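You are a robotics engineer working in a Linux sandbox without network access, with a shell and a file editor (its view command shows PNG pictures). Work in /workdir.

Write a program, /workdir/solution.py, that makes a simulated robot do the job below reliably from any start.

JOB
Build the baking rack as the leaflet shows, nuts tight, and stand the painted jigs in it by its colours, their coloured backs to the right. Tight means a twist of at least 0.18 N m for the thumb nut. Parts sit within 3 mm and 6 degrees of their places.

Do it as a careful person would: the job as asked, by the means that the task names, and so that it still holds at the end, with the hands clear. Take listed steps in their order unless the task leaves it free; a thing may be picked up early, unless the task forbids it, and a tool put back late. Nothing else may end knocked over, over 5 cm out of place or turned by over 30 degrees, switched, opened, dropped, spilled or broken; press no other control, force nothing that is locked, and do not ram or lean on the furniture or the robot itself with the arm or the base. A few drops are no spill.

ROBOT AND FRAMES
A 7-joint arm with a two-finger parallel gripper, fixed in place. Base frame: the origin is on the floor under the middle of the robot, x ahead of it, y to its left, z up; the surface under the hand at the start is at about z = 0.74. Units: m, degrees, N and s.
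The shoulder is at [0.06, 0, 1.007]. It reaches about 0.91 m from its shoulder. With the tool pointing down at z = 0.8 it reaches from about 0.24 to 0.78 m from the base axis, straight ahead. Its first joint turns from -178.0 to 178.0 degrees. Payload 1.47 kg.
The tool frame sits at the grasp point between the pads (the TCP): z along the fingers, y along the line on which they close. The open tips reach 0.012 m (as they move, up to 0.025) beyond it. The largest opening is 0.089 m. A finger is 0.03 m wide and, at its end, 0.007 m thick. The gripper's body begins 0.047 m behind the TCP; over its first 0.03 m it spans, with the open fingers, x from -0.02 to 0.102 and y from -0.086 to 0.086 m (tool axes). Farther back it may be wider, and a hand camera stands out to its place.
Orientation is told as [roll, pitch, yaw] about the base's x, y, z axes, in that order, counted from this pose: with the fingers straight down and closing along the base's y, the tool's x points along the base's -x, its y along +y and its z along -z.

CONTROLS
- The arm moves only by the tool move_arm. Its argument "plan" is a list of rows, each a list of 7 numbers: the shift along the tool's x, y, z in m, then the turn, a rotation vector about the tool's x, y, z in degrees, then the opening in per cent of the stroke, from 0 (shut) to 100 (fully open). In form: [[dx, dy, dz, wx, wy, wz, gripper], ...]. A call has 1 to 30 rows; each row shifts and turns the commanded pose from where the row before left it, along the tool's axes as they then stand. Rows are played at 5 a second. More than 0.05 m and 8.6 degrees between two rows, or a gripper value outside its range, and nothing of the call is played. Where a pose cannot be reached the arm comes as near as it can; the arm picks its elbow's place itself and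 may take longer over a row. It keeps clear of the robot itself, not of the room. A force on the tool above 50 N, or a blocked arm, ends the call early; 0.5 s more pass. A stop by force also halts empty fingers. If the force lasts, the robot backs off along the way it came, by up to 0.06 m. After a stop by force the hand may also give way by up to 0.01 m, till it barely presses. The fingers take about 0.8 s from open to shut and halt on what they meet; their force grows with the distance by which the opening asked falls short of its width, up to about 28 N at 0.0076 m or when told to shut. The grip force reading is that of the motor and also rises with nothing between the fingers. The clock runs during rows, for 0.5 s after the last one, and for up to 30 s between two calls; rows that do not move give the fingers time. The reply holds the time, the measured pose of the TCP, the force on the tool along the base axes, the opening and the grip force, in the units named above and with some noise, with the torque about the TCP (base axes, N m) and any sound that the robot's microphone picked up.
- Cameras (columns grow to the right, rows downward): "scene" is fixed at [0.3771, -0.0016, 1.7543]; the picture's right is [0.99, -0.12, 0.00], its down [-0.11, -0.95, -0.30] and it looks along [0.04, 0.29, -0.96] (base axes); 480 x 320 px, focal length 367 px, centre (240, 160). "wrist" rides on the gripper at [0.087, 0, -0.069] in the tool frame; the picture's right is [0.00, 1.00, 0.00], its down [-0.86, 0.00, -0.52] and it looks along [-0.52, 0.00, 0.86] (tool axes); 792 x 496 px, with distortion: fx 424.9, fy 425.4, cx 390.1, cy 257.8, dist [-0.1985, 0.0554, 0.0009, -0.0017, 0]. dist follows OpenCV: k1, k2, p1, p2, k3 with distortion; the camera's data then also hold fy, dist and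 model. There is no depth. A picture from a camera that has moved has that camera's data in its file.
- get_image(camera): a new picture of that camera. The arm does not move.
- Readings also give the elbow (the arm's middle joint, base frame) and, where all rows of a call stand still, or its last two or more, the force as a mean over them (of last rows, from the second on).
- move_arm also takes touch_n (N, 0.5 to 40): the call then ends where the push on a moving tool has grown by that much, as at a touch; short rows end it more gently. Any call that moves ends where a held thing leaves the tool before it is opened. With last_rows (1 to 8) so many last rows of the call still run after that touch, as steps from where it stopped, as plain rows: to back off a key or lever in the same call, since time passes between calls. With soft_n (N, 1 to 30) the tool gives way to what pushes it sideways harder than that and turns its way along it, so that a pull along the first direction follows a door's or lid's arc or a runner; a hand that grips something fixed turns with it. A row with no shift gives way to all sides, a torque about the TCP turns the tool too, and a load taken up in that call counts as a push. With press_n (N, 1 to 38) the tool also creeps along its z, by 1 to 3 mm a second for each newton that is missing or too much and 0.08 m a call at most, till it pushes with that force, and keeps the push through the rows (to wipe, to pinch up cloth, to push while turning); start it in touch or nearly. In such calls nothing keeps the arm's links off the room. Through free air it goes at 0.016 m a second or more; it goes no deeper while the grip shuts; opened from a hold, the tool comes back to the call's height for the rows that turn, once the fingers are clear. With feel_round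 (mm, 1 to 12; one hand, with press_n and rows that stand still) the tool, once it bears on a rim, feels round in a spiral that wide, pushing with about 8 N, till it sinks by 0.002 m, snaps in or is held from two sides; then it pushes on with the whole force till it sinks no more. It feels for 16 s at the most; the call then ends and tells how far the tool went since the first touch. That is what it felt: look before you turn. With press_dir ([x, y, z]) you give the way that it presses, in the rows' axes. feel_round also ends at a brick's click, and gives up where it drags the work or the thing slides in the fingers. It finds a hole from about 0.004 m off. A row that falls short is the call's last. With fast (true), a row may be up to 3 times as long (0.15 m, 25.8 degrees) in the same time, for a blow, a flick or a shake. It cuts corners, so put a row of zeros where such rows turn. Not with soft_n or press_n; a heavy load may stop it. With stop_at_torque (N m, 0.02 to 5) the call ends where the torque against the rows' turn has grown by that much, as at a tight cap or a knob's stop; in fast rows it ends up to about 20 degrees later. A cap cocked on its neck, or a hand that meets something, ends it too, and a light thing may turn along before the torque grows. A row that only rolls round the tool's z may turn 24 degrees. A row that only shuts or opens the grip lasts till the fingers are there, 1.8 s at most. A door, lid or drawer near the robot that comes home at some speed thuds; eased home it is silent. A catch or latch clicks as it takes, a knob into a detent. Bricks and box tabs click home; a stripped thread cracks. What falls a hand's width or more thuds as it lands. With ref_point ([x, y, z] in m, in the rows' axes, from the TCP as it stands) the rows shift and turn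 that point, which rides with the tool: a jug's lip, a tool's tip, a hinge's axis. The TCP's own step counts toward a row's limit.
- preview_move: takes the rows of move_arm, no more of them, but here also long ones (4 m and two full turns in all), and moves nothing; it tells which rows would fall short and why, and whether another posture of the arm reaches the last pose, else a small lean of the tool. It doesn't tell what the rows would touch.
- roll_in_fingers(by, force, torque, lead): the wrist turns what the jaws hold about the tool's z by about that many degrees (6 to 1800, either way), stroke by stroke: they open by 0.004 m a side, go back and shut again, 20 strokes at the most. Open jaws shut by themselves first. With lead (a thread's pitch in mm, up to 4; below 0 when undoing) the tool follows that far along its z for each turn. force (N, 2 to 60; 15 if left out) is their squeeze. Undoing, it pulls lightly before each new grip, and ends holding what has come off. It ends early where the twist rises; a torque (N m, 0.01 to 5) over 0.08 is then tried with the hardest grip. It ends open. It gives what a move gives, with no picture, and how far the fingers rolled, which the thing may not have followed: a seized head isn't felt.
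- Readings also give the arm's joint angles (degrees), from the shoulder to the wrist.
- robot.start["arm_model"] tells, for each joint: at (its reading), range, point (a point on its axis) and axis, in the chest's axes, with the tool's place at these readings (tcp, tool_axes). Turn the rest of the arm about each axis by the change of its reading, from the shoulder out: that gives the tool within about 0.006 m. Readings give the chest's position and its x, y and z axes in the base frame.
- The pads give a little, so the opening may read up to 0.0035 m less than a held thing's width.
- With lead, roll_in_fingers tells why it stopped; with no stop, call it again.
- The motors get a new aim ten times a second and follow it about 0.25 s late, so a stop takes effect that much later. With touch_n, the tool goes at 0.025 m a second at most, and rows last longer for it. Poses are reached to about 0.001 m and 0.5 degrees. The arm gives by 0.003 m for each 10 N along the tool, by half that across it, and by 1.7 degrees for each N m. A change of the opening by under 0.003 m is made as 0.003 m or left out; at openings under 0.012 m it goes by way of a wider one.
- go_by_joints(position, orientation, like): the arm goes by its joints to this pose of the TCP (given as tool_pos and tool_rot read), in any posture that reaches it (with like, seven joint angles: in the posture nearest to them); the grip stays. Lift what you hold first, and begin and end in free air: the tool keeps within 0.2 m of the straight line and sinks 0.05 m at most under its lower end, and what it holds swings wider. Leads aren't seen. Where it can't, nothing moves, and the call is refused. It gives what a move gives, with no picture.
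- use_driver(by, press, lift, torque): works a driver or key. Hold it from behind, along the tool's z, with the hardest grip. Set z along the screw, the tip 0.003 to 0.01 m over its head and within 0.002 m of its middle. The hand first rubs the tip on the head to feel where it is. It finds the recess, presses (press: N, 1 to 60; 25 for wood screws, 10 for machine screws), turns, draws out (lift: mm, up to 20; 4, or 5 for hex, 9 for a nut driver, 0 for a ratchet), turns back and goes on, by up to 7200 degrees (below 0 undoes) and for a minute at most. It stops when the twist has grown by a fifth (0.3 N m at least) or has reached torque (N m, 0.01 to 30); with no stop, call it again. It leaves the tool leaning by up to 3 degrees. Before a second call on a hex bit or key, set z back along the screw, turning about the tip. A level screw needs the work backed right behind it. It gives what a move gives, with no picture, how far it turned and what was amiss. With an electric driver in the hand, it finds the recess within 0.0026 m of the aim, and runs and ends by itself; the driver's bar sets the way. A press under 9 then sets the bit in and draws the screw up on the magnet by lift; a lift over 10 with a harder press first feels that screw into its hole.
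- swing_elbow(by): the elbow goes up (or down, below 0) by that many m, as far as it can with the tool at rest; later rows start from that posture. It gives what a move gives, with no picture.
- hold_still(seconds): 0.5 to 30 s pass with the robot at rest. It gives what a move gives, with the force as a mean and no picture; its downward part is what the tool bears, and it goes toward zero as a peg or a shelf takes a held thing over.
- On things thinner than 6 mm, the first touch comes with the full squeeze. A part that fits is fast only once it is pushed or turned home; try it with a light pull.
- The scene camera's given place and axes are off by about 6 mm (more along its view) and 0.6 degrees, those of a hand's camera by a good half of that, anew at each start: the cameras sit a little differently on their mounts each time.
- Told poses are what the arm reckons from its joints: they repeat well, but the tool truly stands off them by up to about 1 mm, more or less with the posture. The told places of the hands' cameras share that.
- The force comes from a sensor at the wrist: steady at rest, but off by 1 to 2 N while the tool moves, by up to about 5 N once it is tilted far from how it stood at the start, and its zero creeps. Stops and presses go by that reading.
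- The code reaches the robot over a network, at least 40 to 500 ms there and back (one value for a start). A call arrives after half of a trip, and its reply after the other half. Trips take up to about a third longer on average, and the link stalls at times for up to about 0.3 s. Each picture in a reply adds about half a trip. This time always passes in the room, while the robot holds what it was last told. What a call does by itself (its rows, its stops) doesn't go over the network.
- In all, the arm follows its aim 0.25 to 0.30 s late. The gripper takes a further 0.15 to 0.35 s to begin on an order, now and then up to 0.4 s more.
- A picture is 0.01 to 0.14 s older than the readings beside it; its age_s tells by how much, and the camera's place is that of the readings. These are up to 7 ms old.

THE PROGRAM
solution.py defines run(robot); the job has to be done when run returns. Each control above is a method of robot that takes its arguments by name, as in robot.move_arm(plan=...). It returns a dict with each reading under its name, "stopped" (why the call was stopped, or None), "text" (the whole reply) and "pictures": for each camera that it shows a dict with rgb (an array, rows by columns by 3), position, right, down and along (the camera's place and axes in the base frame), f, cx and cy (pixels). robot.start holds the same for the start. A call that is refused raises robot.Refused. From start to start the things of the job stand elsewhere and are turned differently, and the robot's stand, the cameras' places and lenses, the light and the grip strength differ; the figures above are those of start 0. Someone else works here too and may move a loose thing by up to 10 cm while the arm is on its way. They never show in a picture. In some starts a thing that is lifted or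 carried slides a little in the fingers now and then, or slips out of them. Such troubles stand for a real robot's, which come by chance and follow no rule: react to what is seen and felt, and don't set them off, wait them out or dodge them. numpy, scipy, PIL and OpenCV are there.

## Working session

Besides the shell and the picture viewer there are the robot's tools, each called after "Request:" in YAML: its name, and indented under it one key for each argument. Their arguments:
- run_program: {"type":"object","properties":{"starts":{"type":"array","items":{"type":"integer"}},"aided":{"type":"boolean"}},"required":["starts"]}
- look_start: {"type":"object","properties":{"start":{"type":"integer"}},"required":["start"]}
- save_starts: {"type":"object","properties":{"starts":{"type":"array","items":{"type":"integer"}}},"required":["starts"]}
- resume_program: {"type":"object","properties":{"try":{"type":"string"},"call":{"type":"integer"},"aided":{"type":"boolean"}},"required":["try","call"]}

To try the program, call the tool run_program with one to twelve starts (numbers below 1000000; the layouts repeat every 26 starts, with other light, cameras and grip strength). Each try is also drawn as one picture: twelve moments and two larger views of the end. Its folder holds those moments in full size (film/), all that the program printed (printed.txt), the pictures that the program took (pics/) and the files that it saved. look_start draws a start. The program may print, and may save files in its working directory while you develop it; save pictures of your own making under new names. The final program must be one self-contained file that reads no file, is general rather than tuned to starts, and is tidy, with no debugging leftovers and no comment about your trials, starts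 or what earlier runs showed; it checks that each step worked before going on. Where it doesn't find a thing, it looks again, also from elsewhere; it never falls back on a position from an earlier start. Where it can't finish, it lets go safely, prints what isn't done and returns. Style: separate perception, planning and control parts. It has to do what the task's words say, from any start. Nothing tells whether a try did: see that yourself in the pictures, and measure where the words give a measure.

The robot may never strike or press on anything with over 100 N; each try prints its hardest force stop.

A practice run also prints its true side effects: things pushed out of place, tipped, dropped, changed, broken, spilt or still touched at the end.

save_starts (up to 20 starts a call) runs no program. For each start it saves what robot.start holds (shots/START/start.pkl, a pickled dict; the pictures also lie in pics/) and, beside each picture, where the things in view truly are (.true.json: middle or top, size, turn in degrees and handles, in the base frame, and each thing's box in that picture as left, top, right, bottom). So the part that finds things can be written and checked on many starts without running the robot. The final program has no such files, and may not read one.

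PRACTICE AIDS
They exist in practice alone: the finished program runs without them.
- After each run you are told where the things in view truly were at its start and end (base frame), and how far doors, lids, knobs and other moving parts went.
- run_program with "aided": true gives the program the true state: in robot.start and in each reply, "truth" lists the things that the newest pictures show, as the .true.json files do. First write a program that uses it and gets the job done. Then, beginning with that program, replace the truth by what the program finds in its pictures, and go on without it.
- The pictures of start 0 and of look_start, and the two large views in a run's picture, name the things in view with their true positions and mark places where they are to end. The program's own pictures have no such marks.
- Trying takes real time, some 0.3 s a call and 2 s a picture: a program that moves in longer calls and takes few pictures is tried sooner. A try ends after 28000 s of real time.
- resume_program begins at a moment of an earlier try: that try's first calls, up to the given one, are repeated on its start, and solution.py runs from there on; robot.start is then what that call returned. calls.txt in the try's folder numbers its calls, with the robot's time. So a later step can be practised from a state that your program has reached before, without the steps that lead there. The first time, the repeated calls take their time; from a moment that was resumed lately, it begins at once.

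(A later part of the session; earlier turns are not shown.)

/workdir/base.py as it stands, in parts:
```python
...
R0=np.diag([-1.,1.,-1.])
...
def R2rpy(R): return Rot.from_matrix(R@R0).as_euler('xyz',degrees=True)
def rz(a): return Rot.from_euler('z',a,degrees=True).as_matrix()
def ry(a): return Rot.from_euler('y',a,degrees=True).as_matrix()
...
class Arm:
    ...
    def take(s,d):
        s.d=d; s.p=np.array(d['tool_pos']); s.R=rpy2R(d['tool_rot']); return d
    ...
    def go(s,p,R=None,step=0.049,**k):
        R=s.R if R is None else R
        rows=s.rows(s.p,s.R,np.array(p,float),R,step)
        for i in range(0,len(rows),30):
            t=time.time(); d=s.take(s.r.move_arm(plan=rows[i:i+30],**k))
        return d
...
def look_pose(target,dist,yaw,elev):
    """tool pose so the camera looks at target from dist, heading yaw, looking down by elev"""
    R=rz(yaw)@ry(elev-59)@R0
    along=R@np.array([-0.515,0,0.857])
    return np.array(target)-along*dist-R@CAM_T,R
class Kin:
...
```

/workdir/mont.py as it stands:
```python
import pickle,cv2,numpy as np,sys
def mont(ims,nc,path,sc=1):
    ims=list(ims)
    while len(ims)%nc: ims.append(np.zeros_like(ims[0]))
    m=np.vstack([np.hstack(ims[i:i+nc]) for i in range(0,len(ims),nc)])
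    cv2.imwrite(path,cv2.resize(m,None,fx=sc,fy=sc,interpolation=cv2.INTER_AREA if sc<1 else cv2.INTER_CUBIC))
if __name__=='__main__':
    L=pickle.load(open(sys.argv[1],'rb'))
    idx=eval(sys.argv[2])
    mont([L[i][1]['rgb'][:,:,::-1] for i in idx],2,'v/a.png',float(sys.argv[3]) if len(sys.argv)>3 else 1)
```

Request:
run_program:
  starts: [16,17,18,19,20,21,22,23,24,25]
  aided: true

```text
start 16: the program ran to its end; ended at 60 s after 40 calls; force stops 0; side effects: none; picture: runs/008_start16/film.png
truly, at the start (base frame, m): baking stand middle [0.607, 0.293, 0.779], turned -46.0 degrees; slotted bar middle [0.444, 0.143, 0.754], turned -59.0 degrees; short spacer middle [0.582, 0.021, 0.752], turned -40.0 degrees; short spacer middle [0.836, 0.137, 0.752], turned -74.0 degrees; slotted bar middle [0.53, 0.196, 0.754], turned -30.0 degrees; long spacer middle [0.787, 0.05, 0.765], turned 62.0 degrees; long spacer middle [0.668, -0.002, 0.777], turned -132.0 degrees; blue bait fish jig middle [0.464, 0.415, 0.775], turned -122.0 degrees; bronze bait fish jig middle [0.346, 0.381, 0.784], turned -45.0 degrees; pink bait fish jig middle [0.512, 0.426, 0.745], turned 144.0 degrees; bronze bait fish jig middle [0.379, 0.413, 0.784], turned -45.0 degrees; blue bait fish jig middle [0.253, 0.264, 0.743], turned 168.0 degrees; bronze bait fish jig middle [0.392, 0.501, 0.745], turned 104.0 degrees; green bait fish jig middle [0.41, 0.382, 0.785], turned -45.0 degrees; pink bait fish jig middle [0.284, 0.361, 0.745], turned -4.0 degrees; green bait fish jig middle [0.411, 0.446, 0.784], turned -45.0 degrees
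truly, at the end (base frame, m): baking stand middle [0.607, 0.293, 0.779], turned -46.0 degrees; slotted bar middle [0.444, 0.143, 0.754], turned -59.0 degrees; short spacer middle [0.582, 0.021, 0.752], turned -40.0 degrees; short spacer middle [0.836, 0.137, 0.752], turned -74.0 degrees; slotted bar middle [0.53, 0.196, 0.754], turned -30.0 degrees; long spacer middle [0.787, 0.05, 0.765], turned 62.0 degrees; long spacer middle [0.668, -0.002, 0.777], turned -132.0 degrees; blue bait fish jig middle [0.464, 0.415, 0.775], turned -122.0 degrees; bronze bait fish jig middle [0.346, 0.381, 0.784], turned -45.0 degrees; pink bait fish jig middle [0.512, 0.426, 0.745], turned 144.0 degrees; bronze bait fish jig middle [0.379, 0.413, 0.784], turned -45.0 degrees; blue bait fish jig middle [0.253, 0.264, 0.743], turned 168.0 degrees; bronze bait fish jig middle [0.392, 0.501, 0.745], turned 104.0 degrees; green bait fish jig middle [0.41, 0.382, 0.785], turned -45.0 degrees; pink bait fish jig middle [0.284, 0.361, 0.745], turned -4.0 degrees; green bait fish jig middle [0.411, 0.446, 0.784], turned -45.0 degrees

start 17: the program ran to its end; ended at 71 s after 38 calls; force stops 0; side effects: none; picture: runs/008_start17/film.png
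truly, at the start (base frame, m): baking stand middle [0.521, 0.308, 0.779], turned -43.0 degrees; slotted bar middle [0.421, 0.113, 0.754], turned -54.0 degrees; short spacer middle [0.343, 0.258, 0.752], turned -163.0 degrees; short spacer middle [0.749, 0.229, 0.764], turned -14.0 degrees; slotted bar middle [0.47, 0.231, 0.754], turned -45.0 degrees; long spacer middle [0.66, 0.344, 0.765], turned 26.0 degrees; long spacer middle [0.779, 0.143, 0.765], turned -21.0 degrees; blue bait fish jig middle [0.438, 0.458, 0.745], turned -29.0 degrees; bronze bait fish jig middle [0.24, 0.364, 0.745], turned -130.0 degrees; pink bait fish jig middle [0.425, 0.532, 0.784], turned -38.0 degrees; bronze bait fish jig middle [0.333, 0.486, 0.784], turned -38.0 degrees; blue bait fish jig middle [0.273, 0.276, 0.745], turned 81.0 degrees; bronze bait fish jig middle [0.39, 0.559, 0.784], turned -38.0 degrees; green bait fish jig middle [0.368, 0.459, 0.784], turned -38.0 degrees; pink bait fish jig middle [0.195, 0.328, 0.745], turned -143.0 degrees; green bait fish jig middle [0.362, 0.523, 0.784], turned -38.0 degrees
truly, at the end (base frame, m): baking stand middle [0.521, 0.308, 0.779], turned -43.0 degrees; slotted bar middle [0.421, 0.113, 0.754], turned -54.0 degrees; short spacer middle [0.343, 0.258, 0.752], turned -163.0 degrees; short spacer middle [0.749, 0.229, 0.764], turned -14.0 degrees; slotted bar middle [0.47, 0.231, 0.754], turned -45.0 degrees; long spacer middle [0.66, 0.344, 0.765], turned 26.0 degrees; long spacer middle [0.779, 0.143, 0.765], turned -21.0 degrees; blue bait fish jig middle [0.438, 0.458, 0.745], turned -29.0 degrees; bronze bait fish jig middle [0.24, 0.364, 0.745], turned -130.0 degrees; pink bait fish jig middle [0.425, 0.532, 0.784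], turned -38.0 degrees; bronze bait fish jig middle [0.333, 0.486, 0.784], turned -38.0 degrees; blue bait fish jig middle [0.273, 0.276, 0.745], turned 81.0 degrees; bronze bait fish jig middle [0.39, 0.559, 0.784], turned -38.0 degrees; green bait fish jig middle [0.368, 0.459, 0.784], turned -38.0 degrees; pink bait fish jig middle [0.195, 0.328, 0.745], turned -143.0 degrees; green bait fish jig middle [0.362, 0.523, 0.784], turned -38.0 degrees

start 18: the program ran to its end; ended at 65 s after 41 calls; force stops 0; side effects: none; picture: runs/008_start18/film.png
truly, at the start (base frame, m): baking stand middle [0.52, -0.115, 0.779], turned -90.0 degrees; slotted bar middle [0.369, -0.129, 0.754], turned -87.0 degrees; slotted bar middle [0.38, 0.174, 0.754], turned -173.0 degrees; long spacer middle [0.327, -0.273, 0.765], turned 79.0 degrees; long spacer middle [0.42, -0.259, 0.765], turned 64.0 degrees; blue bait fish jig middle [0.472, 0.038, 0.745], turned 78.0 degrees; bronze bait fish jig middle [0.414, 0.125, 0.784], turned -90.0 degrees; pink bait fish jig middle [0.615, -0.006, 0.745], turned -9.0 degrees; bronze bait fish jig middle [0.46, 0.125, 0.784], turned -90.0 degrees; blue bait fish jig middle [0.377, 0.023, 0.745], turned -108.0 degrees; bronze bait fish jig middle [0.618, 0.143, 0.745], turned 100.0 degrees; green bait fish jig middle [0.46, 0.081, 0.784], turned -90.0 degrees; pink bait fish jig middle [0.289, 0.105, 0.745], turned 105.0 degrees; green bait fish jig middle [0.506, 0.125, 0.784], turned -90.0 degrees; bronze bait fish jig middle [0.414, 0.081, 0.784], turned -90.0 degrees; thumb nut middle [0.383, -0.298, 0.759], turned -88.0 degrees
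truly, at the end (base frame, m): baking stand middle [0.52, -0.115, 0.779], turned -90.0 degrees; slotted bar middle [0.369, -0.129, 0.754], turned -87.0 degrees; short spacer middle [0.284, -0.101, 0.752], turned 122.0 degrees; short spacer middle [0.276, -0.314, 0.752], turned 126.0 degrees; slotted bar middle [0.38, 0.174, 0.754], turned -173.0 degrees; long spacer middle [0.327, -0.273, 0.765], turned 79.0 degrees; long spacer middle [0.42, -0.259, 0.765], turned 64.0 degrees; blue bait fish jig middle [0.472, 0.038, 0.745], turned 78.0 degrees; bronze bait fish jig middle [0.414, 0.125, 0.784], turned -90.0 degrees; pink bait fish jig middle [0.615, -0.006, 0.745], turned -9.0 degrees; bronze bait fish jig middle [0.46, 0.125, 0.784], turned -90.0 degrees; blue bait fish jig middle [0.377, 0.023, 0.745], turned -108.0 degrees; bronze bait fish jig middle [0.618, 0.143, 0.745], turned 100.0 degrees; green bait fish jig middle [0.46, 0.081, 0.784], turned -90.0 degrees; pink bait fish jig middle [0.289, 0.105, 0.745], turned 105.0 degrees; green bait fish jig middle [0.506, 0.125, 0.784], turned -90.0 degrees
refused it found no way there; nothing moved [-71. -75.  30. 172.  59.  72. -74.]

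start 19: the program ran to its end; ended at 59 s after 38 calls; force stops 0; side effects: none; picture: runs/008_start19/film.png
truly, at the start (base frame, m): baking stand middle [0.619, 0.372, 0.779], turned -42.0 degrees; slotted bar middle [0.424, 0.194, 0.754], turned 146.0 degrees; short spacer middle [0.815, 0.177, 0.752], turned -48.0 degrees; short spacer middle [0.699, 0.226, 0.764], turned 103.0 degrees; slotted bar middle [0.49, 0.247, 0.754], turned -42.0 degrees; long spacer middle [0.772, 0.302, 0.747], turned -47.0 degrees; long spacer middle [0.563, 0.095, 0.747], turned 136.0 degrees; blue bait fish jig middle [0.442, 0.486, 0.785], turned -45.0 degrees; bronze bait fish jig middle [0.347, 0.453, 0.784], turned -45.0 degrees; pink bait fish jig middle [0.518, 0.544, 0.745], turned -172.0 degrees; bronze bait fish jig middle [0.337, 0.515, 0.745], turned 158.0 degrees; blue bait fish jig middle [0.383, 0.364, 0.745], turned 134.0 degrees; bronze bait fish jig middle [0.489, 0.622, 0.745], turned 130.0 degrees; green bait fish jig middle [0.472, 0.427, 0.745], turned 18.0 degrees; pink bait fish jig middle [0.208, 0.365, 0.743], turned -51.0 degrees; green bait fish jig middle [0.411, 0.517, 0.785], turned -45.0 degrees
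truly, at the end (base frame, m): baking stand middle [0.619, 0.372, 0.779], turned -42.0 degrees; slotted bar middle [0.424, 0.194, 0.754], turned 146.0 degrees; short spacer middle [0.699, 0.226, 0.764], turned 103.0 degrees; slotted bar middle [0.49, 0.247, 0.754], turned -42.0 degrees; long spacer middle [0.772, 0.302, 0.747], turned -47.0 degrees; long spacer middle [0.563, 0.095, 0.747], turned 136.0 degrees; blue bait fish jig middle [0.442, 0.486, 0.785], turned -45.0 degrees; bronze bait fish jig middle [0.347, 0.453, 0.784], turned -45.0 degrees; pink bait fish jig middle [0.518, 0.544, 0.745], turned -172.0 degrees; bronze bait fish jig middle [0.337, 0.515, 0.745], turned 158.0 degrees; blue bait fish jig middle [0.383, 0.364, 0.745], turned 134.0 degrees; bronze bait fish jig middle [0.489, 0.622, 0.745], turned 130.0 degrees; green bait fish jig middle [0.472, 0.427, 0.745], turned 18.0 degrees; pink bait fish jig middle [0.208, 0.365, 0.743], turned -51.0 degrees; green bait fish jig middle [0.411, 0.517, 0.785], turned -45.0 degrees; bronze bait fish jig middle [0.377, 0.42, 0.785], turned -45.0 degrees

start 20: the program ran to its end; ended at 57 s after 38 calls; force stops 0; side effects: none; picture: runs/008_start20/film.png
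truly, at the start (base frame, m): baking stand middle [0.618, 0.325, 0.779], turned -41.0 degrees; slotted bar middle [0.448, 0.218, 0.754], turned -44.0 degrees; short spacer middle [0.614, 0.008, 0.752], turned -30.0 degrees; short spacer middle [0.849, 0.123, 0.752], turned 140.0 degrees; slotted bar middle [0.537, 0.262, 0.754], turned -48.0 degrees; long spacer middle [0.696, 0.385, 0.765], turned 66.0 degrees; long spacer middle [0.845, 0.213, 0.765], turned 121.0 degrees; blue bait fish jig middle [0.478, 0.45, 0.784], turned -45.0 degrees; bronze bait fish jig middle [0.381, 0.416, 0.784], turned -45.0 degrees; pink bait fish jig middle [0.528, 0.528, 0.745], turned -108.0 degrees; bronze bait fish jig middle [0.407, 0.462, 0.775], turned 58.0 degrees; blue bait fish jig middle [0.38, 0.353, 0.784], turned -45.0 degrees; bronze bait fish jig middle [0.559, 0.633, 0.745], turned 133.0 degrees; green bait fish jig middle [0.445, 0.418, 0.784], turned -45.0 degrees; pink bait fish jig middle [0.29, 0.4, 0.745], turned -78.0 degrees; green bait fish jig middle [0.396, 0.503, 0.745], turned 143.0 degrees
truly, at the end (base frame, m): baking stand middle [0.618, 0.325, 0.779], turned -41.0 degrees; slotted bar middle [0.448, 0.218, 0.754], turned -44.0 degrees; short spacer middle [0.849, 0.123, 0.752], turned 140.0 degrees; slotted bar middle [0.537, 0.262, 0.754], turned -48.0 degrees; long spacer middle [0.845, 0.213, 0.765], turned 121.0 degrees; blue bait fish jig middle [0.478, 0.45, 0.784], turned -45.0 degrees; bronze bait fish jig middle [0.381, 0.416, 0.784], turned -45.0 degrees; pink bait fish jig middle [0.528, 0.528, 0.745], turned -108.0 degrees; bronze bait fish jig middle [0.407, 0.462, 0.775], turned 58.0 degrees; blue bait fish jig middle [0.38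, 0.353, 0.784], turned -45.0 degrees; bronze bait fish jig middle [0.559, 0.633, 0.745], turned 133.0 degrees; green bait fish jig middle [0.445, 0.418, 0.784], turned -45.0 degrees; pink bait fish jig middle [0.29, 0.4, 0.745], turned -78.0 degrees; green bait fish jig middle [0.396, 0.503, 0.745], turned 143.0 degrees; bronze bait fish jig middle [0.413, 0.385, 0.784], turned -45.0 degrees; thumb nut middle [0.723, 0.089, 0.759], turned -48.0 degrees

start 21: the program ran to its end; ended at 63 s after 40 calls; force stops 0; side effects: none; picture: runs/008_start21/film.png
truly, at the start (base frame, m): baking stand middle [0.484, 0.322, 0.779], turned -45.0 degrees; slotted bar middle [0.354, 0.191, 0.754], turned -45.0 degrees; short spacer middle [0.622, 0.023, 0.752], turned 111.0 degrees; short spacer middle [0.636, 0.257, 0.752], turned 80.0 degrees; slotted bar middle [0.272, 0.191, 0.754], turned 132.0 degrees; long spacer middle [0.535, 0.398, 0.765], turned -20.0 degrees; long spacer middle [0.71, 0.211, 0.765], turned -158.0 degrees; blue bait fish jig middle [0.336, 0.45, 0.784], turned -45.0 degrees; bronze bait fish jig middle [0.223, 0.472, 0.745], turned 73.0 degrees; pink bait fish jig middle [0.396, 0.501, 0.745], turned -150.0 degrees; bronze bait fish jig middle [0.272, 0.449, 0.784], turned -45.0 degrees; blue bait fish jig middle [0.178, 0.308, 0.745], turned 13.0 degrees; bronze bait fish jig middle [0.358, 0.588, 0.745], turned -139.0 degrees; green bait fish jig middle [0.304, 0.418, 0.784], turned -45.0 degrees; pink bait fish jig middle [0.176, 0.4, 0.745], turned -179.0 degrees; green bait fish jig middle [0.27, 0.516, 0.745], turned 165.0 degrees
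truly, at the end (base frame, m): baking stand middle [0.484, 0.322, 0.779], turned -45.0 degrees; slotted bar middle [0.354, 0.191, 0.754], turned -45.0 degrees; short spacer middle [0.622, 0.023, 0.752], turned 111.0 degrees; short spacer middle [0.636, 0.257, 0.752], turned 80.0 degrees; slotted bar middle [0.272, 0.191, 0.754], turned 132.0 degrees; long spacer middle [0.535, 0.398, 0.765], turned -20.0 degrees; long spacer middle [0.71, 0.211, 0.765], turned -158.0 degrees; blue bait fish jig middle [0.336, 0.45, 0.784], turned -45.0 degrees; bronze bait fish jig middle [0.223, 0.472, 0.745], turned 73.0 degrees; pink bait fish jig middle [0.396, 0.501, 0.745], turned -150.0 degrees; bronze bait fish jig middle [0.272, 0.449, 0.784], turned -45.0 degrees; blue bait fish jig middle [0.178, 0.308, 0.745], turned 13.0 degrees; bronze bait fish jig middle [0.358, 0.588, 0.745], turned -139.0 degrees; green bait fish jig middle [0.304, 0.418, 0.784], turned -45.0 degrees; pink bait fish jig middle [0.176, 0.4, 0.745], turned -179.0 degrees; green bait fish jig middle [0.27, 0.516, 0.745], turned 165.0 degrees

start 22: the program ran to its end; ended at 63 s after 40 calls; force stops 0; side effects: none; picture: runs/008_start22/film.png
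truly, at the start (base frame, m): baking stand middle [0.277, 0.52, 0.779], turned -3.0 degrees; slotted bar middle [0.31, 0.279, 0.754], turned -10.0 degrees; short spacer middle [0.605, 0.547, 0.752], turned 171.0 degrees; short spacer middle [0.48, 0.544, 0.764], turned -137.0 degrees; slotted bar middle [0.251, 0.418, 0.754], turned -2.0 degrees; long spacer middle [0.519, 0.439, 0.777], turned 55.0 degrees; long spacer middle [0.338, 0.339, 0.765], turned -175.0 degrees; blue bait fish jig middle [0.126, 0.506, 0.745], turned -10.0 degrees; bronze bait fish jig middle [0.005, 0.441, 0.775], turned 108.0 degrees; pink bait fish jig middle [0.068, 0.559, 0.775], turned 69.0 degrees; bronze bait fish jig middle [-0.009, 0.446, 0.745], turned -157.0 degrees; blue bait fish jig middle [0.132, 0.341, 0.745], turned -20.0 degrees; bronze bait fish jig middle [0.026, 0.629, 0.745], turned -95.0 degrees; green bait fish jig middle [0.07, 0.46, 0.784], turned 0.0 degrees; pink bait fish jig middle [0.011, 0.309, 0.745], turned 159.0 degrees; green bait fish jig middle [0.011, 0.532, 0.775], turned 50.0 degrees
truly, at the end (base frame, m): baking stand middle [0.277, 0.52, 0.779], turned -3.0 degrees; slotted bar middle [0.31, 0.279, 0.754], turned -10.0 degrees; short spacer middle [0.605, 0.547, 0.752], turned 171.0 degrees; short spacer middle [0.48, 0.544, 0.764], turned -137.0 degrees; slotted bar middle [0.251, 0.418, 0.754], turned -2.0 degrees; long spacer middle [0.519, 0.439, 0.777], turned 55.0 degrees; long spacer middle [0.338, 0.339, 0.765], turned -175.0 degrees; blue bait fish jig middle [0.126, 0.506, 0.745], turned -10.0 degrees; bronze bait fish jig middle [0.005, 0.441, 0.775], turned 108.0 degrees; pink bait fish jig middle [0.068, 0.559, 0.775],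 turned 69.0 degrees; bronze bait fish jig middle [-0.009, 0.446, 0.745], turned -157.0 degrees; blue bait fish jig middle [0.132, 0.341, 0.745], turned -20.0 degrees; bronze bait fish jig middle [0.026, 0.629, 0.745], turned -95.0 degrees; green bait fish jig middle [0.07, 0.46, 0.784], turned 0.0 degrees; pink bait fish jig middle [0.011, 0.309, 0.745], turned 159.0 degrees; green bait fish jig middle [0.011, 0.532, 0.775], turned 50.0 degrees

start 23: the program ran to its end; ended at 58 s after 40 calls; force stops 0; side effects: none; picture: runs/008_start23/film.png
truly, at the start (base frame, m): baking stand middle [0.59, 0.357, 0.779], turned -45.0 degrees; slotted bar middle [0.447, 0.244, 0.754], turned -42.0 degrees; short spacer middle [0.622, 0.197, 0.752], turned 165.0 degrees; short spacer middle [0.722, 0.199, 0.764], turned -162.0 degrees; slotted bar middle [0.505, 0.266, 0.754], turned -45.0 degrees; long spacer middle [0.68, 0.248, 0.751], turned -131.0 degrees; long spacer middle [0.746, 0.269, 0.777], turned 4.0 degrees; blue bait fish jig middle [0.442, 0.486, 0.784], turned -45.0 degrees; bronze bait fish jig middle [0.308, 0.488, 0.745], turned 171.0 degrees; pink bait fish jig middle [0.548, 0.53, 0.745], turned -136.0 degrees; bronze bait fish jig middle [0.353, 0.536, 0.745], turned 160.0 degrees; blue bait fish jig middle [0.345, 0.388, 0.784], turned -45.0 degrees; bronze bait fish jig middle [0.43, 0.637, 0.743], turned 105.0 degrees; green bait fish jig middle [0.41, 0.453, 0.784], turned -45.0 degrees; pink bait fish jig middle [0.309, 0.369, 0.745], turned 55.0 degrees; green bait fish jig middle [0.411, 0.517, 0.784], turned -45.0 degrees
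truly, at the end (base frame, m): baking stand middle [0.59, 0.357, 0.779], turned -45.0 degrees; slotted bar middle [0.447, 0.244, 0.754], turned -42.0 degrees; short spacer middle [0.622, 0.197, 0.752], turned 165.0 degrees; short spacer middle [0.722, 0.199, 0.764], turned -162.0 degrees; slotted bar middle [0.505, 0.266, 0.754], turned -45.0 degrees; long spacer middle [0.68, 0.248, 0.751], turned -131.0 degrees; long spacer middle [0.746, 0.269, 0.777], turned 4.0 degrees; blue bait fish jig middle [0.442, 0.486, 0.784], turned -45.0 degrees; bronze bait fish jig middle [0.308, 0.488, 0.745], turned 171.0 degrees; pink bait fish jig middle [0.548, 0.53, 0.745], turned -136.0 degrees; bronze bait fish jig middle [0.353, 0.536, 0.745], turned 160.0 degrees; blue bait fish jig middle [0.345, 0.388, 0.784], turned -45.0 degrees; bronze bait fish jig middle [0.43, 0.637, 0.743], turned 105.0 degrees; green bait fish jig middle [0.41, 0.453, 0.784], turned -45.0 degrees; pink bait fish jig middle [0.309, 0.369, 0.745], turned 55.0 degrees; green bait fish jig middle [0.411, 0.517, 0.784], turned -45.0 degrees

start 24: the program ran to its end; ended at 79 s after 40 calls; force stops 0; side effects: none; picture: runs/008_start24/film.png
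truly, at the start (base frame, m): baking stand middle [0.597, 0.42, 0.779], turned -45.0 degrees; slotted bar middle [0.443, 0.269, 0.754], turned -37.0 degrees; short spacer middle [0.45, 0.443, 0.752], turned -10.0 degrees; short spacer middle [0.537, 0.146, 0.752], turned -2.0 degrees; slotted bar middle [0.496, 0.329, 0.754], turned -46.0 degrees; long spacer middle [0.6, 0.54, 0.765], turned 16.0 degrees; long spacer middle [0.712, 0.134, 0.765], turned -49.0 degrees; blue bait fish jig middle [0.442, 0.556, 0.784], turned -45.0 degrees; bronze bait fish jig middle [0.346, 0.522, 0.784], turned -45.0 degrees; pink bait fish jig middle [0.503, 0.612, 0.745], turned -137.0 degrees; bronze bait fish jig middle [0.379, 0.555, 0.784], turned -45.0 degrees; blue bait fish jig middle [0.331, 0.418, 0.745], turned 51.0 degrees; bronze bait fish jig middle [0.449, 0.706, 0.745], turned 30.0 degrees; green bait fish jig middle [0.41, 0.524, 0.784], turned -45.0 degrees; pink bait fish jig middle [0.261, 0.455, 0.745], turned -134.0 degrees; green bait fish jig middle [0.382, 0.645, 0.745], turned 80.0 degrees
truly, at the end (base frame, m): baking stand middle [0.597, 0.42, 0.779], turned -45.0 degrees; slotted bar middle [0.443, 0.269, 0.754], turned -37.0 degrees; short spacer middle [0.537, 0.146, 0.752], turned -2.0 degrees; slotted bar middle [0.496, 0.329, 0.754], turned -46.0 degrees; long spacer middle [0.6, 0.54, 0.765], turned 16.0 degrees; long spacer middle [0.712, 0.134, 0.765], turned -49.0 degrees; blue bait fish jig middle [0.442, 0.556, 0.784], turned -45.0 degrees; bronze bait fish jig middle [0.346, 0.522, 0.784], turned -45.0 degrees; pink bait fish jig middle [0.503, 0.612, 0.745], turned -137.0 degrees; bronze bait fish jig middle [0.379, 0.555, 0.784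], turned -45.0 degrees; bronze bait fish jig middle [0.449, 0.706, 0.745], turned 30.0 degrees; green bait fish jig middle [0.41, 0.524, 0.784], turned -45.0 degrees; pink bait fish jig middle [0.261, 0.455, 0.745], turned -134.0 degrees; green bait fish jig middle [0.382, 0.645, 0.745], turned 80.0 degrees; thumb nut middle [0.575, 0.178, 0.75], turned -52.0 degrees; thumb nut middle [0.61, 0.083, 0.747], turned 132.0 degrees

start 25: the program ran to its end; ended at 72 s after 40 calls; force stops 0; side effects: none; picture: runs/008_start25/film.png
truly, at the start (base frame, m): baking stand middle [0.538, 0.37, 0.779], turned -53.0 degrees; slotted bar middle [0.391, 0.229, 0.754], turned -46.0 degrees; short spacer middle [0.402, 0.16, 0.752], turned 155.0 degrees; short spacer middle [0.484, 0.267, 0.752], turned 18.0 degrees; slotted bar middle [0.442, 0.253, 0.754], turned -44.0 degrees; long spacer middle [0.554, 0.063, 0.765], turned -109.0 degrees; long spacer middle [0.578, 0.035, 0.765], turned -59.0 degrees; blue bait fish jig middle [0.372, 0.486, 0.784], turned -45.0 degrees; bronze bait fish jig middle [0.195, 0.463, 0.745], turned -162.0 degrees; pink bait fish jig middle [0.404, 0.518, 0.784], turned -45.0 degrees; bronze bait fish jig middle [0.308, 0.484, 0.784], turned -45.0 degrees; blue bait fish jig middle [0.243, 0.277, 0.745], turned 75.0 degrees; bronze bait fish jig middle [0.333, 0.565, 0.745], turned -34.0 degrees; green bait fish jig middle [0.339, 0.453, 0.784], turned -45.0 degrees; pink bait fish jig middle [0.18, 0.357, 0.745], turned -106.0 degrees; green bait fish jig middle [0.34, 0.517, 0.784], turned -45.0 degrees
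truly, at the end (base frame, m): baking stand middle [0.538, 0.37, 0.779], turned -53.0 degrees; slotted bar middle [0.391, 0.229, 0.754], turned -46.0 degrees; short spacer middle [0.402, 0.16, 0.752], turned 155.0 degrees; short spacer middle [0.484, 0.267, 0.752], turned 18.0 degrees; slotted bar middle [0.442, 0.253, 0.754], turned -44.0 degrees; long spacer middle [0.554, 0.063, 0.765], turned -109.0 degrees; long spacer middle [0.578, 0.035, 0.765], turned -59.0 degrees; blue bait fish jig middle [0.372, 0.486, 0.784], turned -45.0 degrees; bronze bait fish jig middle [0.195, 0.463, 0.745], turned -162.0 degrees; pink bait fish jig middle [0.404, 0.518, 0.784], turned -45.0 degrees; bronze bait fish jig middle [0.308, 0.484, 0.784], turned -45.0 degrees; blue bait fish jig middle [0.243, 0.277, 0.745], turned 75.0 degrees; bronze bait fish jig middle [0.333, 0.565, 0.745], turned -34.0 degrees; green bait fish jig middle [0.339, 0.453, 0.784], turned -45.0 degrees; pink bait fish jig middle [0.18, 0.357, 0.745], turned -106.0 degrees; green bait fish jig middle [0.34, 0.517, 0.784], turned -45.0 degrees
```

```bash
cd /workdir; cat > ds.py <<'E'
import pickle,glob,numpy as np,cv2
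from base import *
def load(i):
    return pickle.load(open(glob.glob(f'/workdir/runs/00[678]_start{i}/log.pkl')[0],'rb'))
def truth(i):
    import json
    th={}
    for d,_ in load(i):
        for t in d['truth']: th[(t['name'],tuple(t['centre']))]=t
    for c in ('scene','wrist'):
        for t in json.load(open(f'/workdir/shots/{i}/pics/000_{c}.true.json'))['things']: th.setdefault((t['name'],tuple(t['centre'])),t)
    return list(th.values())
def proj(im,P):
    Rm=np.array([im['right'],im['down'],im['along']]);X=(np.atleast_2d(P)-im['position'])@Rm.T
    x,y=X[:,0]/X[:,2],X[:,1]/X[:,2];k1,k2,p1,p2,k3=im['dist'];r=x*x+y*y;s=1+k1*r+k2*r*r
    return np.c_[(x*s+2*p1*x*y+p2*(r+2*x*x))*im['f']+im['cx'],(y*s+p1*(r+2*y*y)+2*p2*x*y)*im['fy']+im['cy']],X[:,2]
E
python3 -c "
from ds import *
for i in range(26):
    T=truth(i);L=load(i);im=L[0][1]
    print(i,len(T),im['rgb'].shape[:2],round(im['f']),im['dist'][0],[(t['centre'],t['tilt']) for t in T if 'nut' in t['name'] and t['tilt']>0],[t['tilt'] for t in T if 'nut' in t['name']])
"
python3 -c "
from ds import *
from mont import mont
ims=[load(i)[6][1]['rgb'][:,:,::-1] for i in (9,22,20,15,10,12)]
ims=[cv2.resize(a,(792,496)) for a in ims]
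mont(ims,2,'v/a.png')
"
```

```text
0 16 (496, 792) 425 -0.1985 [] []
1 16 (496, 792) 425 -0.1985 [] []
2 16 (496, 792) 425 -0.1985 [] []
3 16 (496, 792) 425 -0.1985 [] []
4 17 (496, 792) 425 -0.1985 [] []
5 17 (496, 792) 425 -0.1985 [] []
6 16 (496, 792) 425 -0.1985 [] []
7 16 (496, 792) 425 -0.1985 [] []
8 16 (496, 792) 425 -0.1985 [] []
9 16 (496, 792) 425 -0.1985 [] []
10 17 (496, 792) 425 -0.1985 [] []
11 16 (496, 792) 425 -0.1985 [] []
12 17 (496, 792) 425 -0.1985 [] []
13 19 (496, 792) 425 -0.1985 [] [0, 0]
14 18 (496, 792) 425 -0.1985 [([0.562, -0.09, 0.752], 90)] [90]
15 16 (496, 792) 425 -0.1985 [] []
16 17 (496, 792) 425 -0.1985 [] []
17 16 (496, 792) 425 -0.1985 [] []
18 22 (496, 792) 425 -0.1985 [] [0, 0, 0, 0]
19 17 (496, 792) 425 -0.1985 [] []
20 16 (496, 792) 425 -0.1985 [] []
21 17 (496, 792) 425 -0.1985 [] []
22 16 (496, 792) 425 -0.1985 [] []
23 16 (496, 792) 425 -0.1985 [] []
24 16 (496, 792) 425 -0.1985 [] []
25 16 (496, 792) 425 -0.1985 [] []
```

View /workdir/v/a.png

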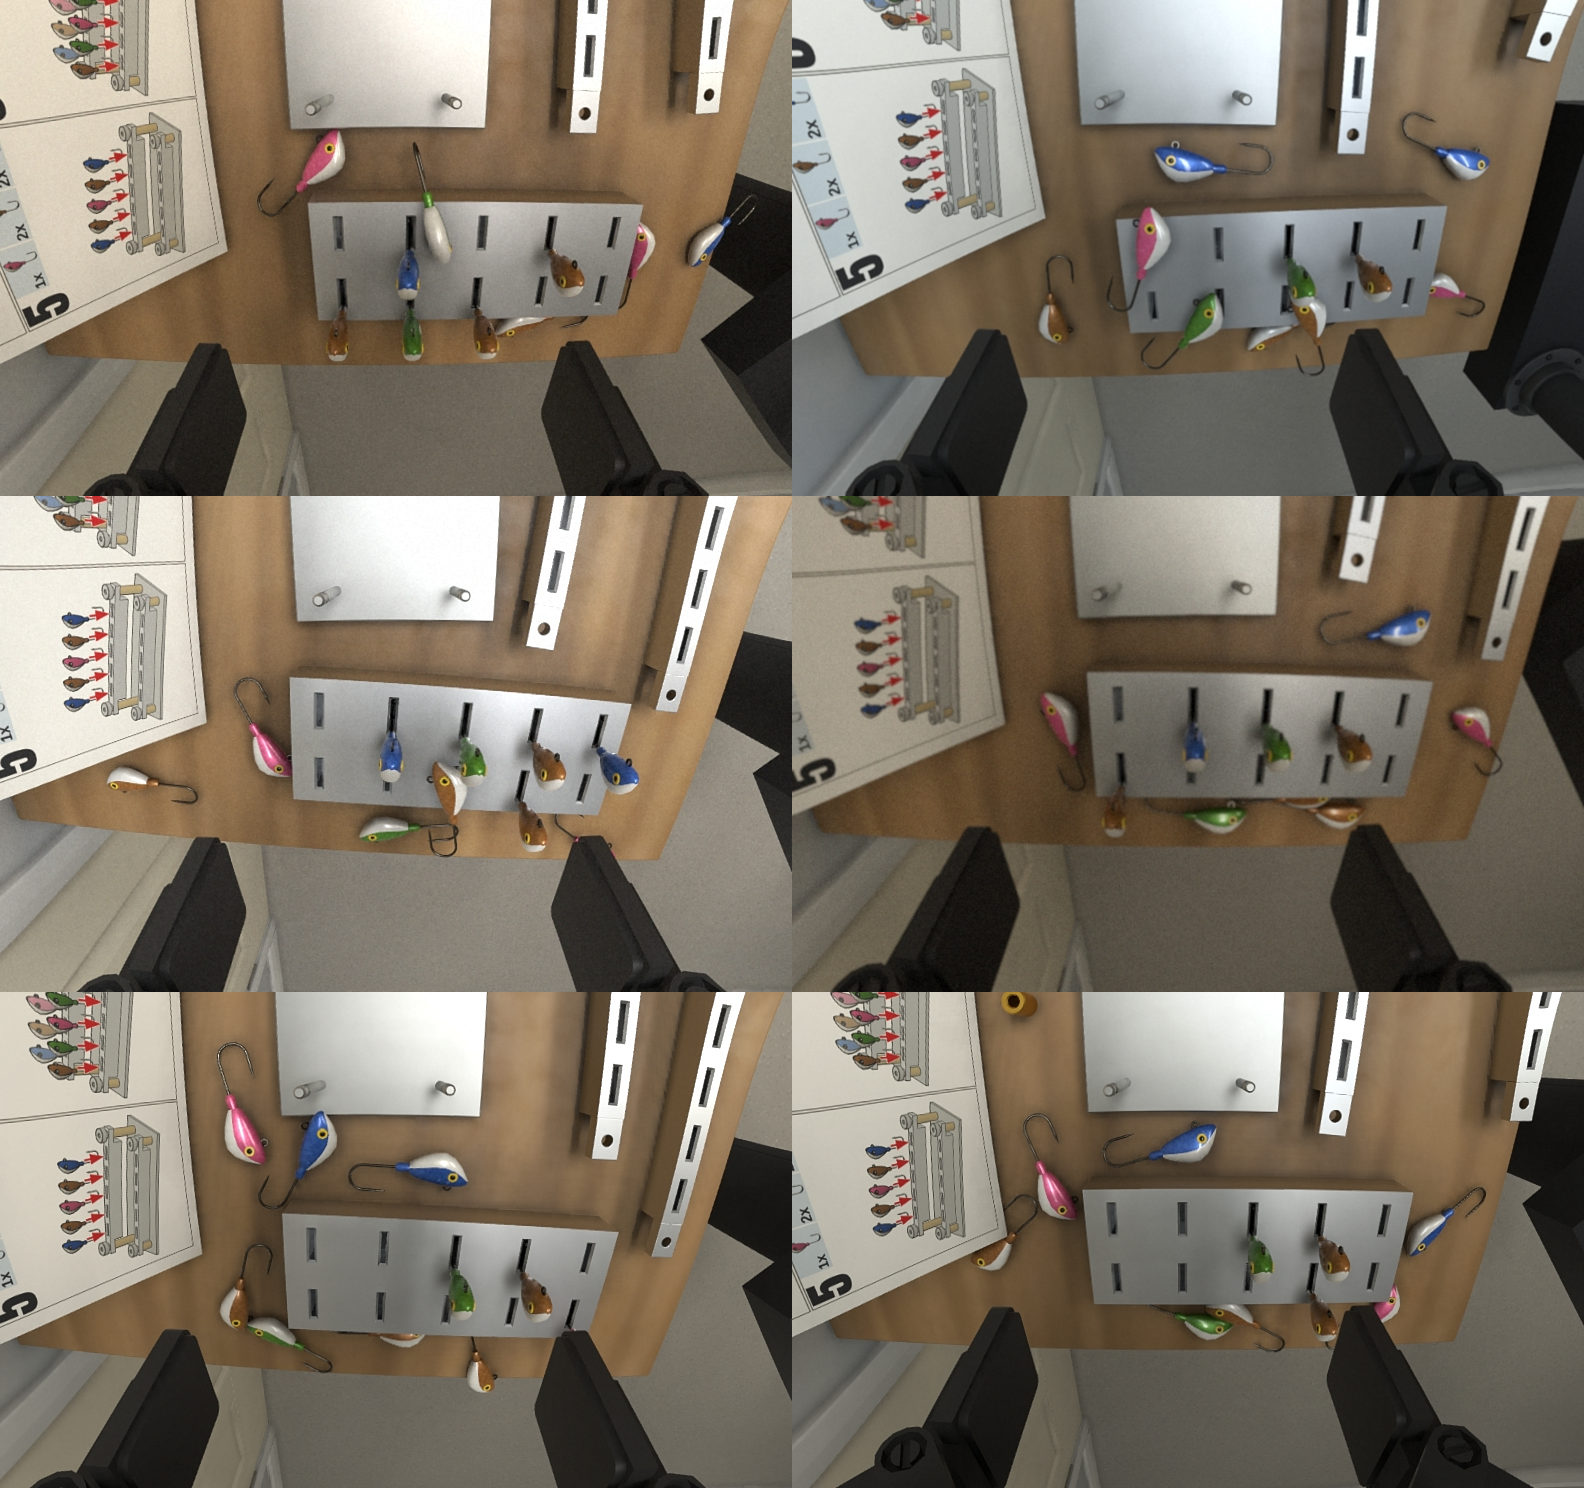

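```bash
cd /workdir
cat > ba.py <<'E'
from ds import *
from scipy.sparse import lil_matrix,csr_matrix
import scipy.sparse as sp, scipy.sparse.linalg as spl,sys
def undist(im,uv):
    K=np.array([[im['f'],0,im['cx']],[0,im['fy'],im['cy']],[0,0,1]])
    return cv2.undistortPointsIter(uv.reshape(-1,1,2).astype('f8'),K,np.array(im['dist']),None,None,(3,30,1e-9)).reshape(-1,2)
def camR(im):
    R=np.array([im['right'],im['down'],im['along']]).T;u,s,v=np.linalg.svd(R);return u@v
def skew(v):
    v=np.atleast_2d(v);S=np.zeros((len(v),3,3));S[:,0,1]=-v[:,2];S[:,0,2]=v[:,1];S[:,1,0]=v[:,2];S[:,1,2]=-v[:,0];S[:,2,0]=-v[:,1];S[:,2,1]=v[:,0];return S
def run(i,L=None,sig=(0.0005,0.0008),verbose=True):
    L=L or load(i);ims=[im for d,im in L];n=len(ims)
    sift=cv2.SIFT_create(2500,contrastThreshold=0.015);F=[]
    for im in ims:
        g=cv2.cvtColor(im['rgb'],cv2.COLOR_RGB2GRAY);m=np.full(g.shape,255,'u1');m[320:,50:270]=0;m[320:,520:750]=0
        k,de=sift.detectAndCompute(g,m);uv=np.array([p.pt for p in k])-0.25
        F.append((undist(im,uv),de))
    Rs=[camR(im) for im in ims];ps=[np.array(im['position']) for im in ims]
    obs=[];X=[]
    bf=cv2.BFMatcher()
    for a in range(n):
        for b in range(a):
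            if np.linalg.norm(ps[a]-ps[b])>0.35: continue
            M=[(m.queryIdx,m.trainIdx) for m,m2 in bf.knnMatch(F[a][1],F[b][1],k=2) if m.distance<0.7*m2.distance]
            if not M: continue
            M=np.array(M);xa=F[a][0][M[:,0]];xb=F[b][0][M[:,1]]
            da=np.c_[xa,np.ones(len(M))]@Rs[a].T;db=np.c_[xb,np.ones(len(M))]@Rs[b].T
            c=np.cross(da,db);c2=(c*c).sum(1);w=ps[b]-ps[a]
            ta=(np.cross(w,db)*c).sum(1)/c2;tb=(np.cross(w,da)*c).sum(1)/c2
            Pa=ps[a]+da*ta[:,None];Pb=ps[b]+db*tb[:,None];P=(Pa+Pb)/2
            ok=(np.linalg.norm(Pa-Pb,axis=1)<0.015)&(ta>0.1)&(tb>0.1)&(P[:,2]>0.7)&(P[:,2]<1.0)&(c2>0.01)
            for j in np.where(ok)[0][:150]: obs+=[(a,len(X),*xa[j]),(b,len(X),*xb[j])];X.append(P[j])
    obs=np.array(obs);X=np.array(X);ci=obs[:,0].astype(int);pi=obs[:,1].astype(int);m=len(obs)
    he=np.zeros(6);dv=np.zeros((n,6));nc=6+6*n
    for it in range(25):
        Rh=Rot.from_rotvec(he[3:]).as_matrix()
        R=np.array([Rs[k]@Rot.from_rotvec(dv[k,3:]).as_matrix()@Rh for k in range(n)]);p=np.array([ps[k]+Rs[k]@(dv[k,:3]+he[:3]) for k in range(n)])
        Y=np.einsum('mji,mj->mi',R[ci],X[pi]-p[ci]);r=(Y[:,:2]/Y[:,2:]-obs[:,2:])*425
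        Jp=np.zeros((m,2,3));Jp[:,0,0]=Jp[:,1,1]=1/Y[:,2];Jp[:,:,2]=-Y[:,:2]/Y[:,2:]**2;Jp*=425
        e=np.linalg.norm(r,axis=1);s=max(0.3,5*0.7**it);w=1/(1+(e/s)**2)/max(s,0.3)
        Jc=np.concatenate([-Jp,Jp@skew(Y)],2)*w[:,None,None];Jx=Jp@R[ci].transpose(0,2,1)*w[:,None,None]
        rows=np.arange(2*m).reshape(m,2,1)
        def blk(V,c0):
            cols=c0[:,None,None]+np.arange(V.shape[2]);return sp.csr_matrix((V.ravel(),(np.broadcast_to(rows,V.shape).ravel(),np.broadcast_to(cols,V.shape).ravel())),shape=(2*m,nc+3*len(X)))
        J=blk(Jc,np.zeros(m,int))+blk(Jc,6+6*ci)+blk(Jx,nc+3*pi)
        pr=np.r_[[1/0.01]*3,[1/0.02]*3,([1/sig[0]]*3+[1/sig[1]]*3)*n]**2
        H=(J.T@J).tocsr();g=J.T@(r*w[:,None]).ravel();g[:nc]+=pr*np.r_[he,dv.ravel()]
        Hxx=np.zeros((len(X),3,3));np.add.at(Hxx,pi,Jx.transpose(0,2,1)@Jx);Hi=sp.bsr_matrix((np.linalg.inv(Hxx+np.eye(3)*1e2),np.arange(len(X)),np.arange(len(X)+1)))
        B=H[:nc,nc:];S=H[:nc,:nc].toarray()+np.diag(pr)-(B@Hi@B.T).toarray()
        dc=-np.linalg.solve(S,g[:nc]-B@(Hi@g[nc:]));dx=-Hi@(g[nc:]+B.T@dc)
        he+=dc[:6];dv+=dc[6:].reshape(n,6);X+=dx.reshape(-1,3)
    if verbose: print(i,len(X),'inl',(e<0.5).mean().round(2),'he',(he[:3]*1e3).round(2),np.degrees(he[3:]).round(2),'sd',(np.sqrt(np.diag(np.linalg.inv(S)))[:3]*1e3).round(2),'dv',(dv[:,:3].std(0)*1e3).round(2),np.degrees(dv[:,3:].std(0)).round(3),flush=True)
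    return he,R,p,X[(e.reshape(-1,2).max(1)<0.4)]
if __name__=='__main__':
    out={i:run(i) for i in range(26)};pickle.dump(out,open('ba.pkl','wb'))
E
time python3 ba.py
```

```text
0 920 inl 0.83 he [-2.36  1.08  4.18] [ 0.34 -0.15 -0.03] sd [0.25 0.39 0.87] dv [0.12 0.12 0.13] [0.007 0.014 0.017]
1 1004 inl 0.81 he [ 0.97 -0.86 -3.66] [ 0.01 -0.07 -0.07] sd [0.25 0.38 0.86] dv [0.23 0.11 0.13] [0.006 0.012 0.016]
2 1102 inl 0.81 he [0.58 3.36 4.08] [ 0.38 -0.25 -0.05] sd [0.25 0.36 0.85] dv [0.26 0.22 0.3 ] [0.017 0.019 0.022]
3 898 inl 0.76 he [-0.51 -3.26 -0.67] [ 0.09  0.09 -0.15] sd [0.26 0.39 0.88] dv [0.23 0.16 0.11] [0.006 0.015 0.012]
4 1933 inl 0.78 he [-2.07  1.12  1.14] [ 0.   -0.03 -0.01] sd [0.17 0.26 0.57] dv [0.13 0.14 0.22] [0.014 0.014 0.017]
5 1550 inl 0.8 he [ 0.89 -0.28  2.75] [ 0.   -0.11  0.43] sd [0.17 0.26 0.57] dv [0.19 0.15 0.16] [0.011 0.01  0.015]
6 2386 inl 0.79 he [-1.25  0.38  5.75] [ 0.4   0.05 -0.18] sd [0.18 0.25 0.65] dv [0.15 0.13 0.22] [0.011 0.01  0.017]
7 1457 inl 0.78 he [-2.16  3.72 -2.51] [ 0.07  0.11 -0.01] sd [0.18 0.27 0.59] dv [0.35 0.26 0.35] [0.02  0.026 0.03 ]
8 2031 inl 0.78 he [-2.04 -1.46 -1.83] [ 0.31 -0.15  0.23] sd [0.17 0.23 0.61] dv [0.18 0.21 0.21] [0.013 0.011 0.027]
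9 2026 inl 0.77 he [-0.39 -2.08 -2.  ] [ 0.17 -0.1   0.25] sd [0.16 0.26 0.58] dv [0.26 0.26 0.25] [0.014 0.017 0.019]
10 1634 inl 0.77 he [2.76 1.11 6.34] [ 0.35  0.45 -0.26] sd [0.18 0.27 0.51] dv [0.16 0.16 0.17] [0.008 0.009 0.018]
11 1875 inl 0.77 he [-0.88 -0.08  3.96] [-0.23  0.01  0.14] sd [0.19 0.26 0.54] dv [0.18 0.17 0.19] [0.007 0.015 0.014]
12 2390 inl 0.8 he [ 0.17  4.75 -5.72] [-0.18  0.05  0.14] sd [0.15 0.25 0.57] dv [0.22 0.15 0.16] [0.012 0.014 0.017]
13 1811 inl 0.82 he [ 2.75 -0.69  3.87] [0.08 0.38 0.12] sd [0.18 0.27 0.66] dv [0.22 0.12 0.21] [0.008 0.015 0.014]
14 2187 inl 0.79 he [-2.01 -1.11 -6.66] [-0.1   0.07 -0.16] sd [0.16 0.23 0.47] dv [0.17 0.13 0.12] [0.008 0.013 0.022]
15 1561 inl 0.76 he [1.87 2.33 4.06] [-0.01  0.3   0.3 ] sd [0.16 0.26 0.52] dv [0.24 0.18 0.22] [0.012 0.016 0.017]
16 3124 inl 0.81 he [ 0.29 -2.04 -1.61] [-0.14  0.38  0.05] sd [0.18 0.23 0.49] dv [0.16 0.16 0.16] [0.015 0.017 0.018]
17 1900 inl 0.8 he [-0.64 -1.67  7.5 ] [ 0.04 -0.11  0.22] sd [0.16 0.26 0.61] dv [0.15 0.11 0.25] [0.012 0.013 0.014]
18 2909 inl 0.82 he [ 3.23  0.68 -0.83] [-0.01 -0.01 -0.09] sd [0.15 0.21 0.51] dv [0.15 0.16 0.18] [0.01  0.012 0.014]
19 1823 inl 0.78 he [ 1.4   1.14 -7.63] [ 0.21  0.13 -0.01] sd [0.18 0.25 0.57] dv [0.2  0.14 0.25] [0.012 0.009 0.024]
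20 1909 inl 0.79 he [-2.06 -0.73  2.27] [ 0.06 -0.17  0.08] sd [0.17 0.26 0.57] dv [0.15 0.18 0.16] [0.01  0.012 0.017]
21 1964 inl 0.81 he [ 3.86  2.08 -1.21] [ 0.11 -0.2   0.01] sd [0.16 0.26 0.58] dv [0.16 0.14 0.22] [0.011 0.018 0.019]
22 1827 inl 0.78 he [1.13 2.14 0.48] [0.1  0.08 0.05] sd [0.16 0.25 0.55] dv [0.16 0.11 0.15] [0.009 0.01  0.017]
23 1484 inl 0.78 he [ 1.93 -2.84 -2.68] [ 0.08  0.19 -0.03] sd [0.18 0.25 0.55] dv [0.27 0.14 0.23] [0.009 0.018 0.02 ]
24 2260 inl 0.78 he [-2.75  2.33  2.47] [0.   0.15 0.05] sd [0.17 0.22 0.44] dv [0.15 0.13 0.17] [0.011 0.011 0.015]
25 1875 inl 0.77 he [-2.81 -0.   -1.67] [ 0.07 -0.07  0.21] sd [0.16 0.26 0.56] dv [0.19 0.15 0.2 ] [0.013 0.011 0.014]
real	1m20.831s
user	1m56.478s
sys	0m6.426s
```

```bash
cd /workdir
cat > solution.py <<'E'
import sys,os,time
sys.path.insert(0,'/workdir')
from base import *
def run(robot):
    a=Arm(robot);k=Kin(robot.start);log=[]
    sc=robot.start['pictures']['scene'];C=np.array(sc['position']);r,dn,al=[np.array(sc[x]) for x in('right','down','along')]
    def goj(p,R):
        try: a.take(robot.go_by_joints(position=list(map(float,p)),orientation=R2rpy(R).tolist()));return True
        except robot.Refused as e: print('refused',e);return False
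    def pic(c):
        log.append((a.d,robot.get_image(camera=c)['pictures'][c]))
    def grip(g):
        a.grip=g;a.take(robot.move_arm(plan=[[0,0,0,0,0,0,g]]));a.take(robot.hold_still(seconds=0.6))
    Z=-r
    for dist,off,xs in ((0.5,0.14,[-dn,al,-al]),(0.25,0.03,[-dn,-al])):
      for X in xs:
        R=np.c_[X,np.cross(Z,X),Z];u,s,v=np.linalg.svd(R);R=u@v
        if goj(C+al*dist+Z*off,R):
            grip(100);pic('scene');grip(20);pic('scene')
    print(len(log))
    c=np.array([0.619,0.372,0.745]);p,R=look_pose(c,0.16,48+90,75)
    goj(p+[0,0,0.15],R);a.go(p+[0,0,0.03],R)
    for g in (100,80,60,45,30,20,10,0):
        grip(g);pic('wrist');print(g,a.d['width'],a.d['grasp_force'])
    R=rz(48+90)@R0
    for g,tl in ((0,0),(20,0),(45,0),(100,0),(20,15),(20,30),(20,45),(20,60),(20,-15)):
        a.grip=g;Rt=rz(48+180)@ry(tl)@R0
        a.go([0.6,0.355,0.80],Rt);a.go([0.6,0.355,0.78])
        a.go([0.6,0.355,0.74],touch_n=2,step=0.002);d=a.take(robot.hold_still(seconds=0.5))
        print(g,tl,d['tool_pos'],d['contact_force'],d['width'])
        a.go([0.6,0.355,0.80])
    pickle.dump(log,open('log.pkl','wb'))
E
```

```text
(no output)
```

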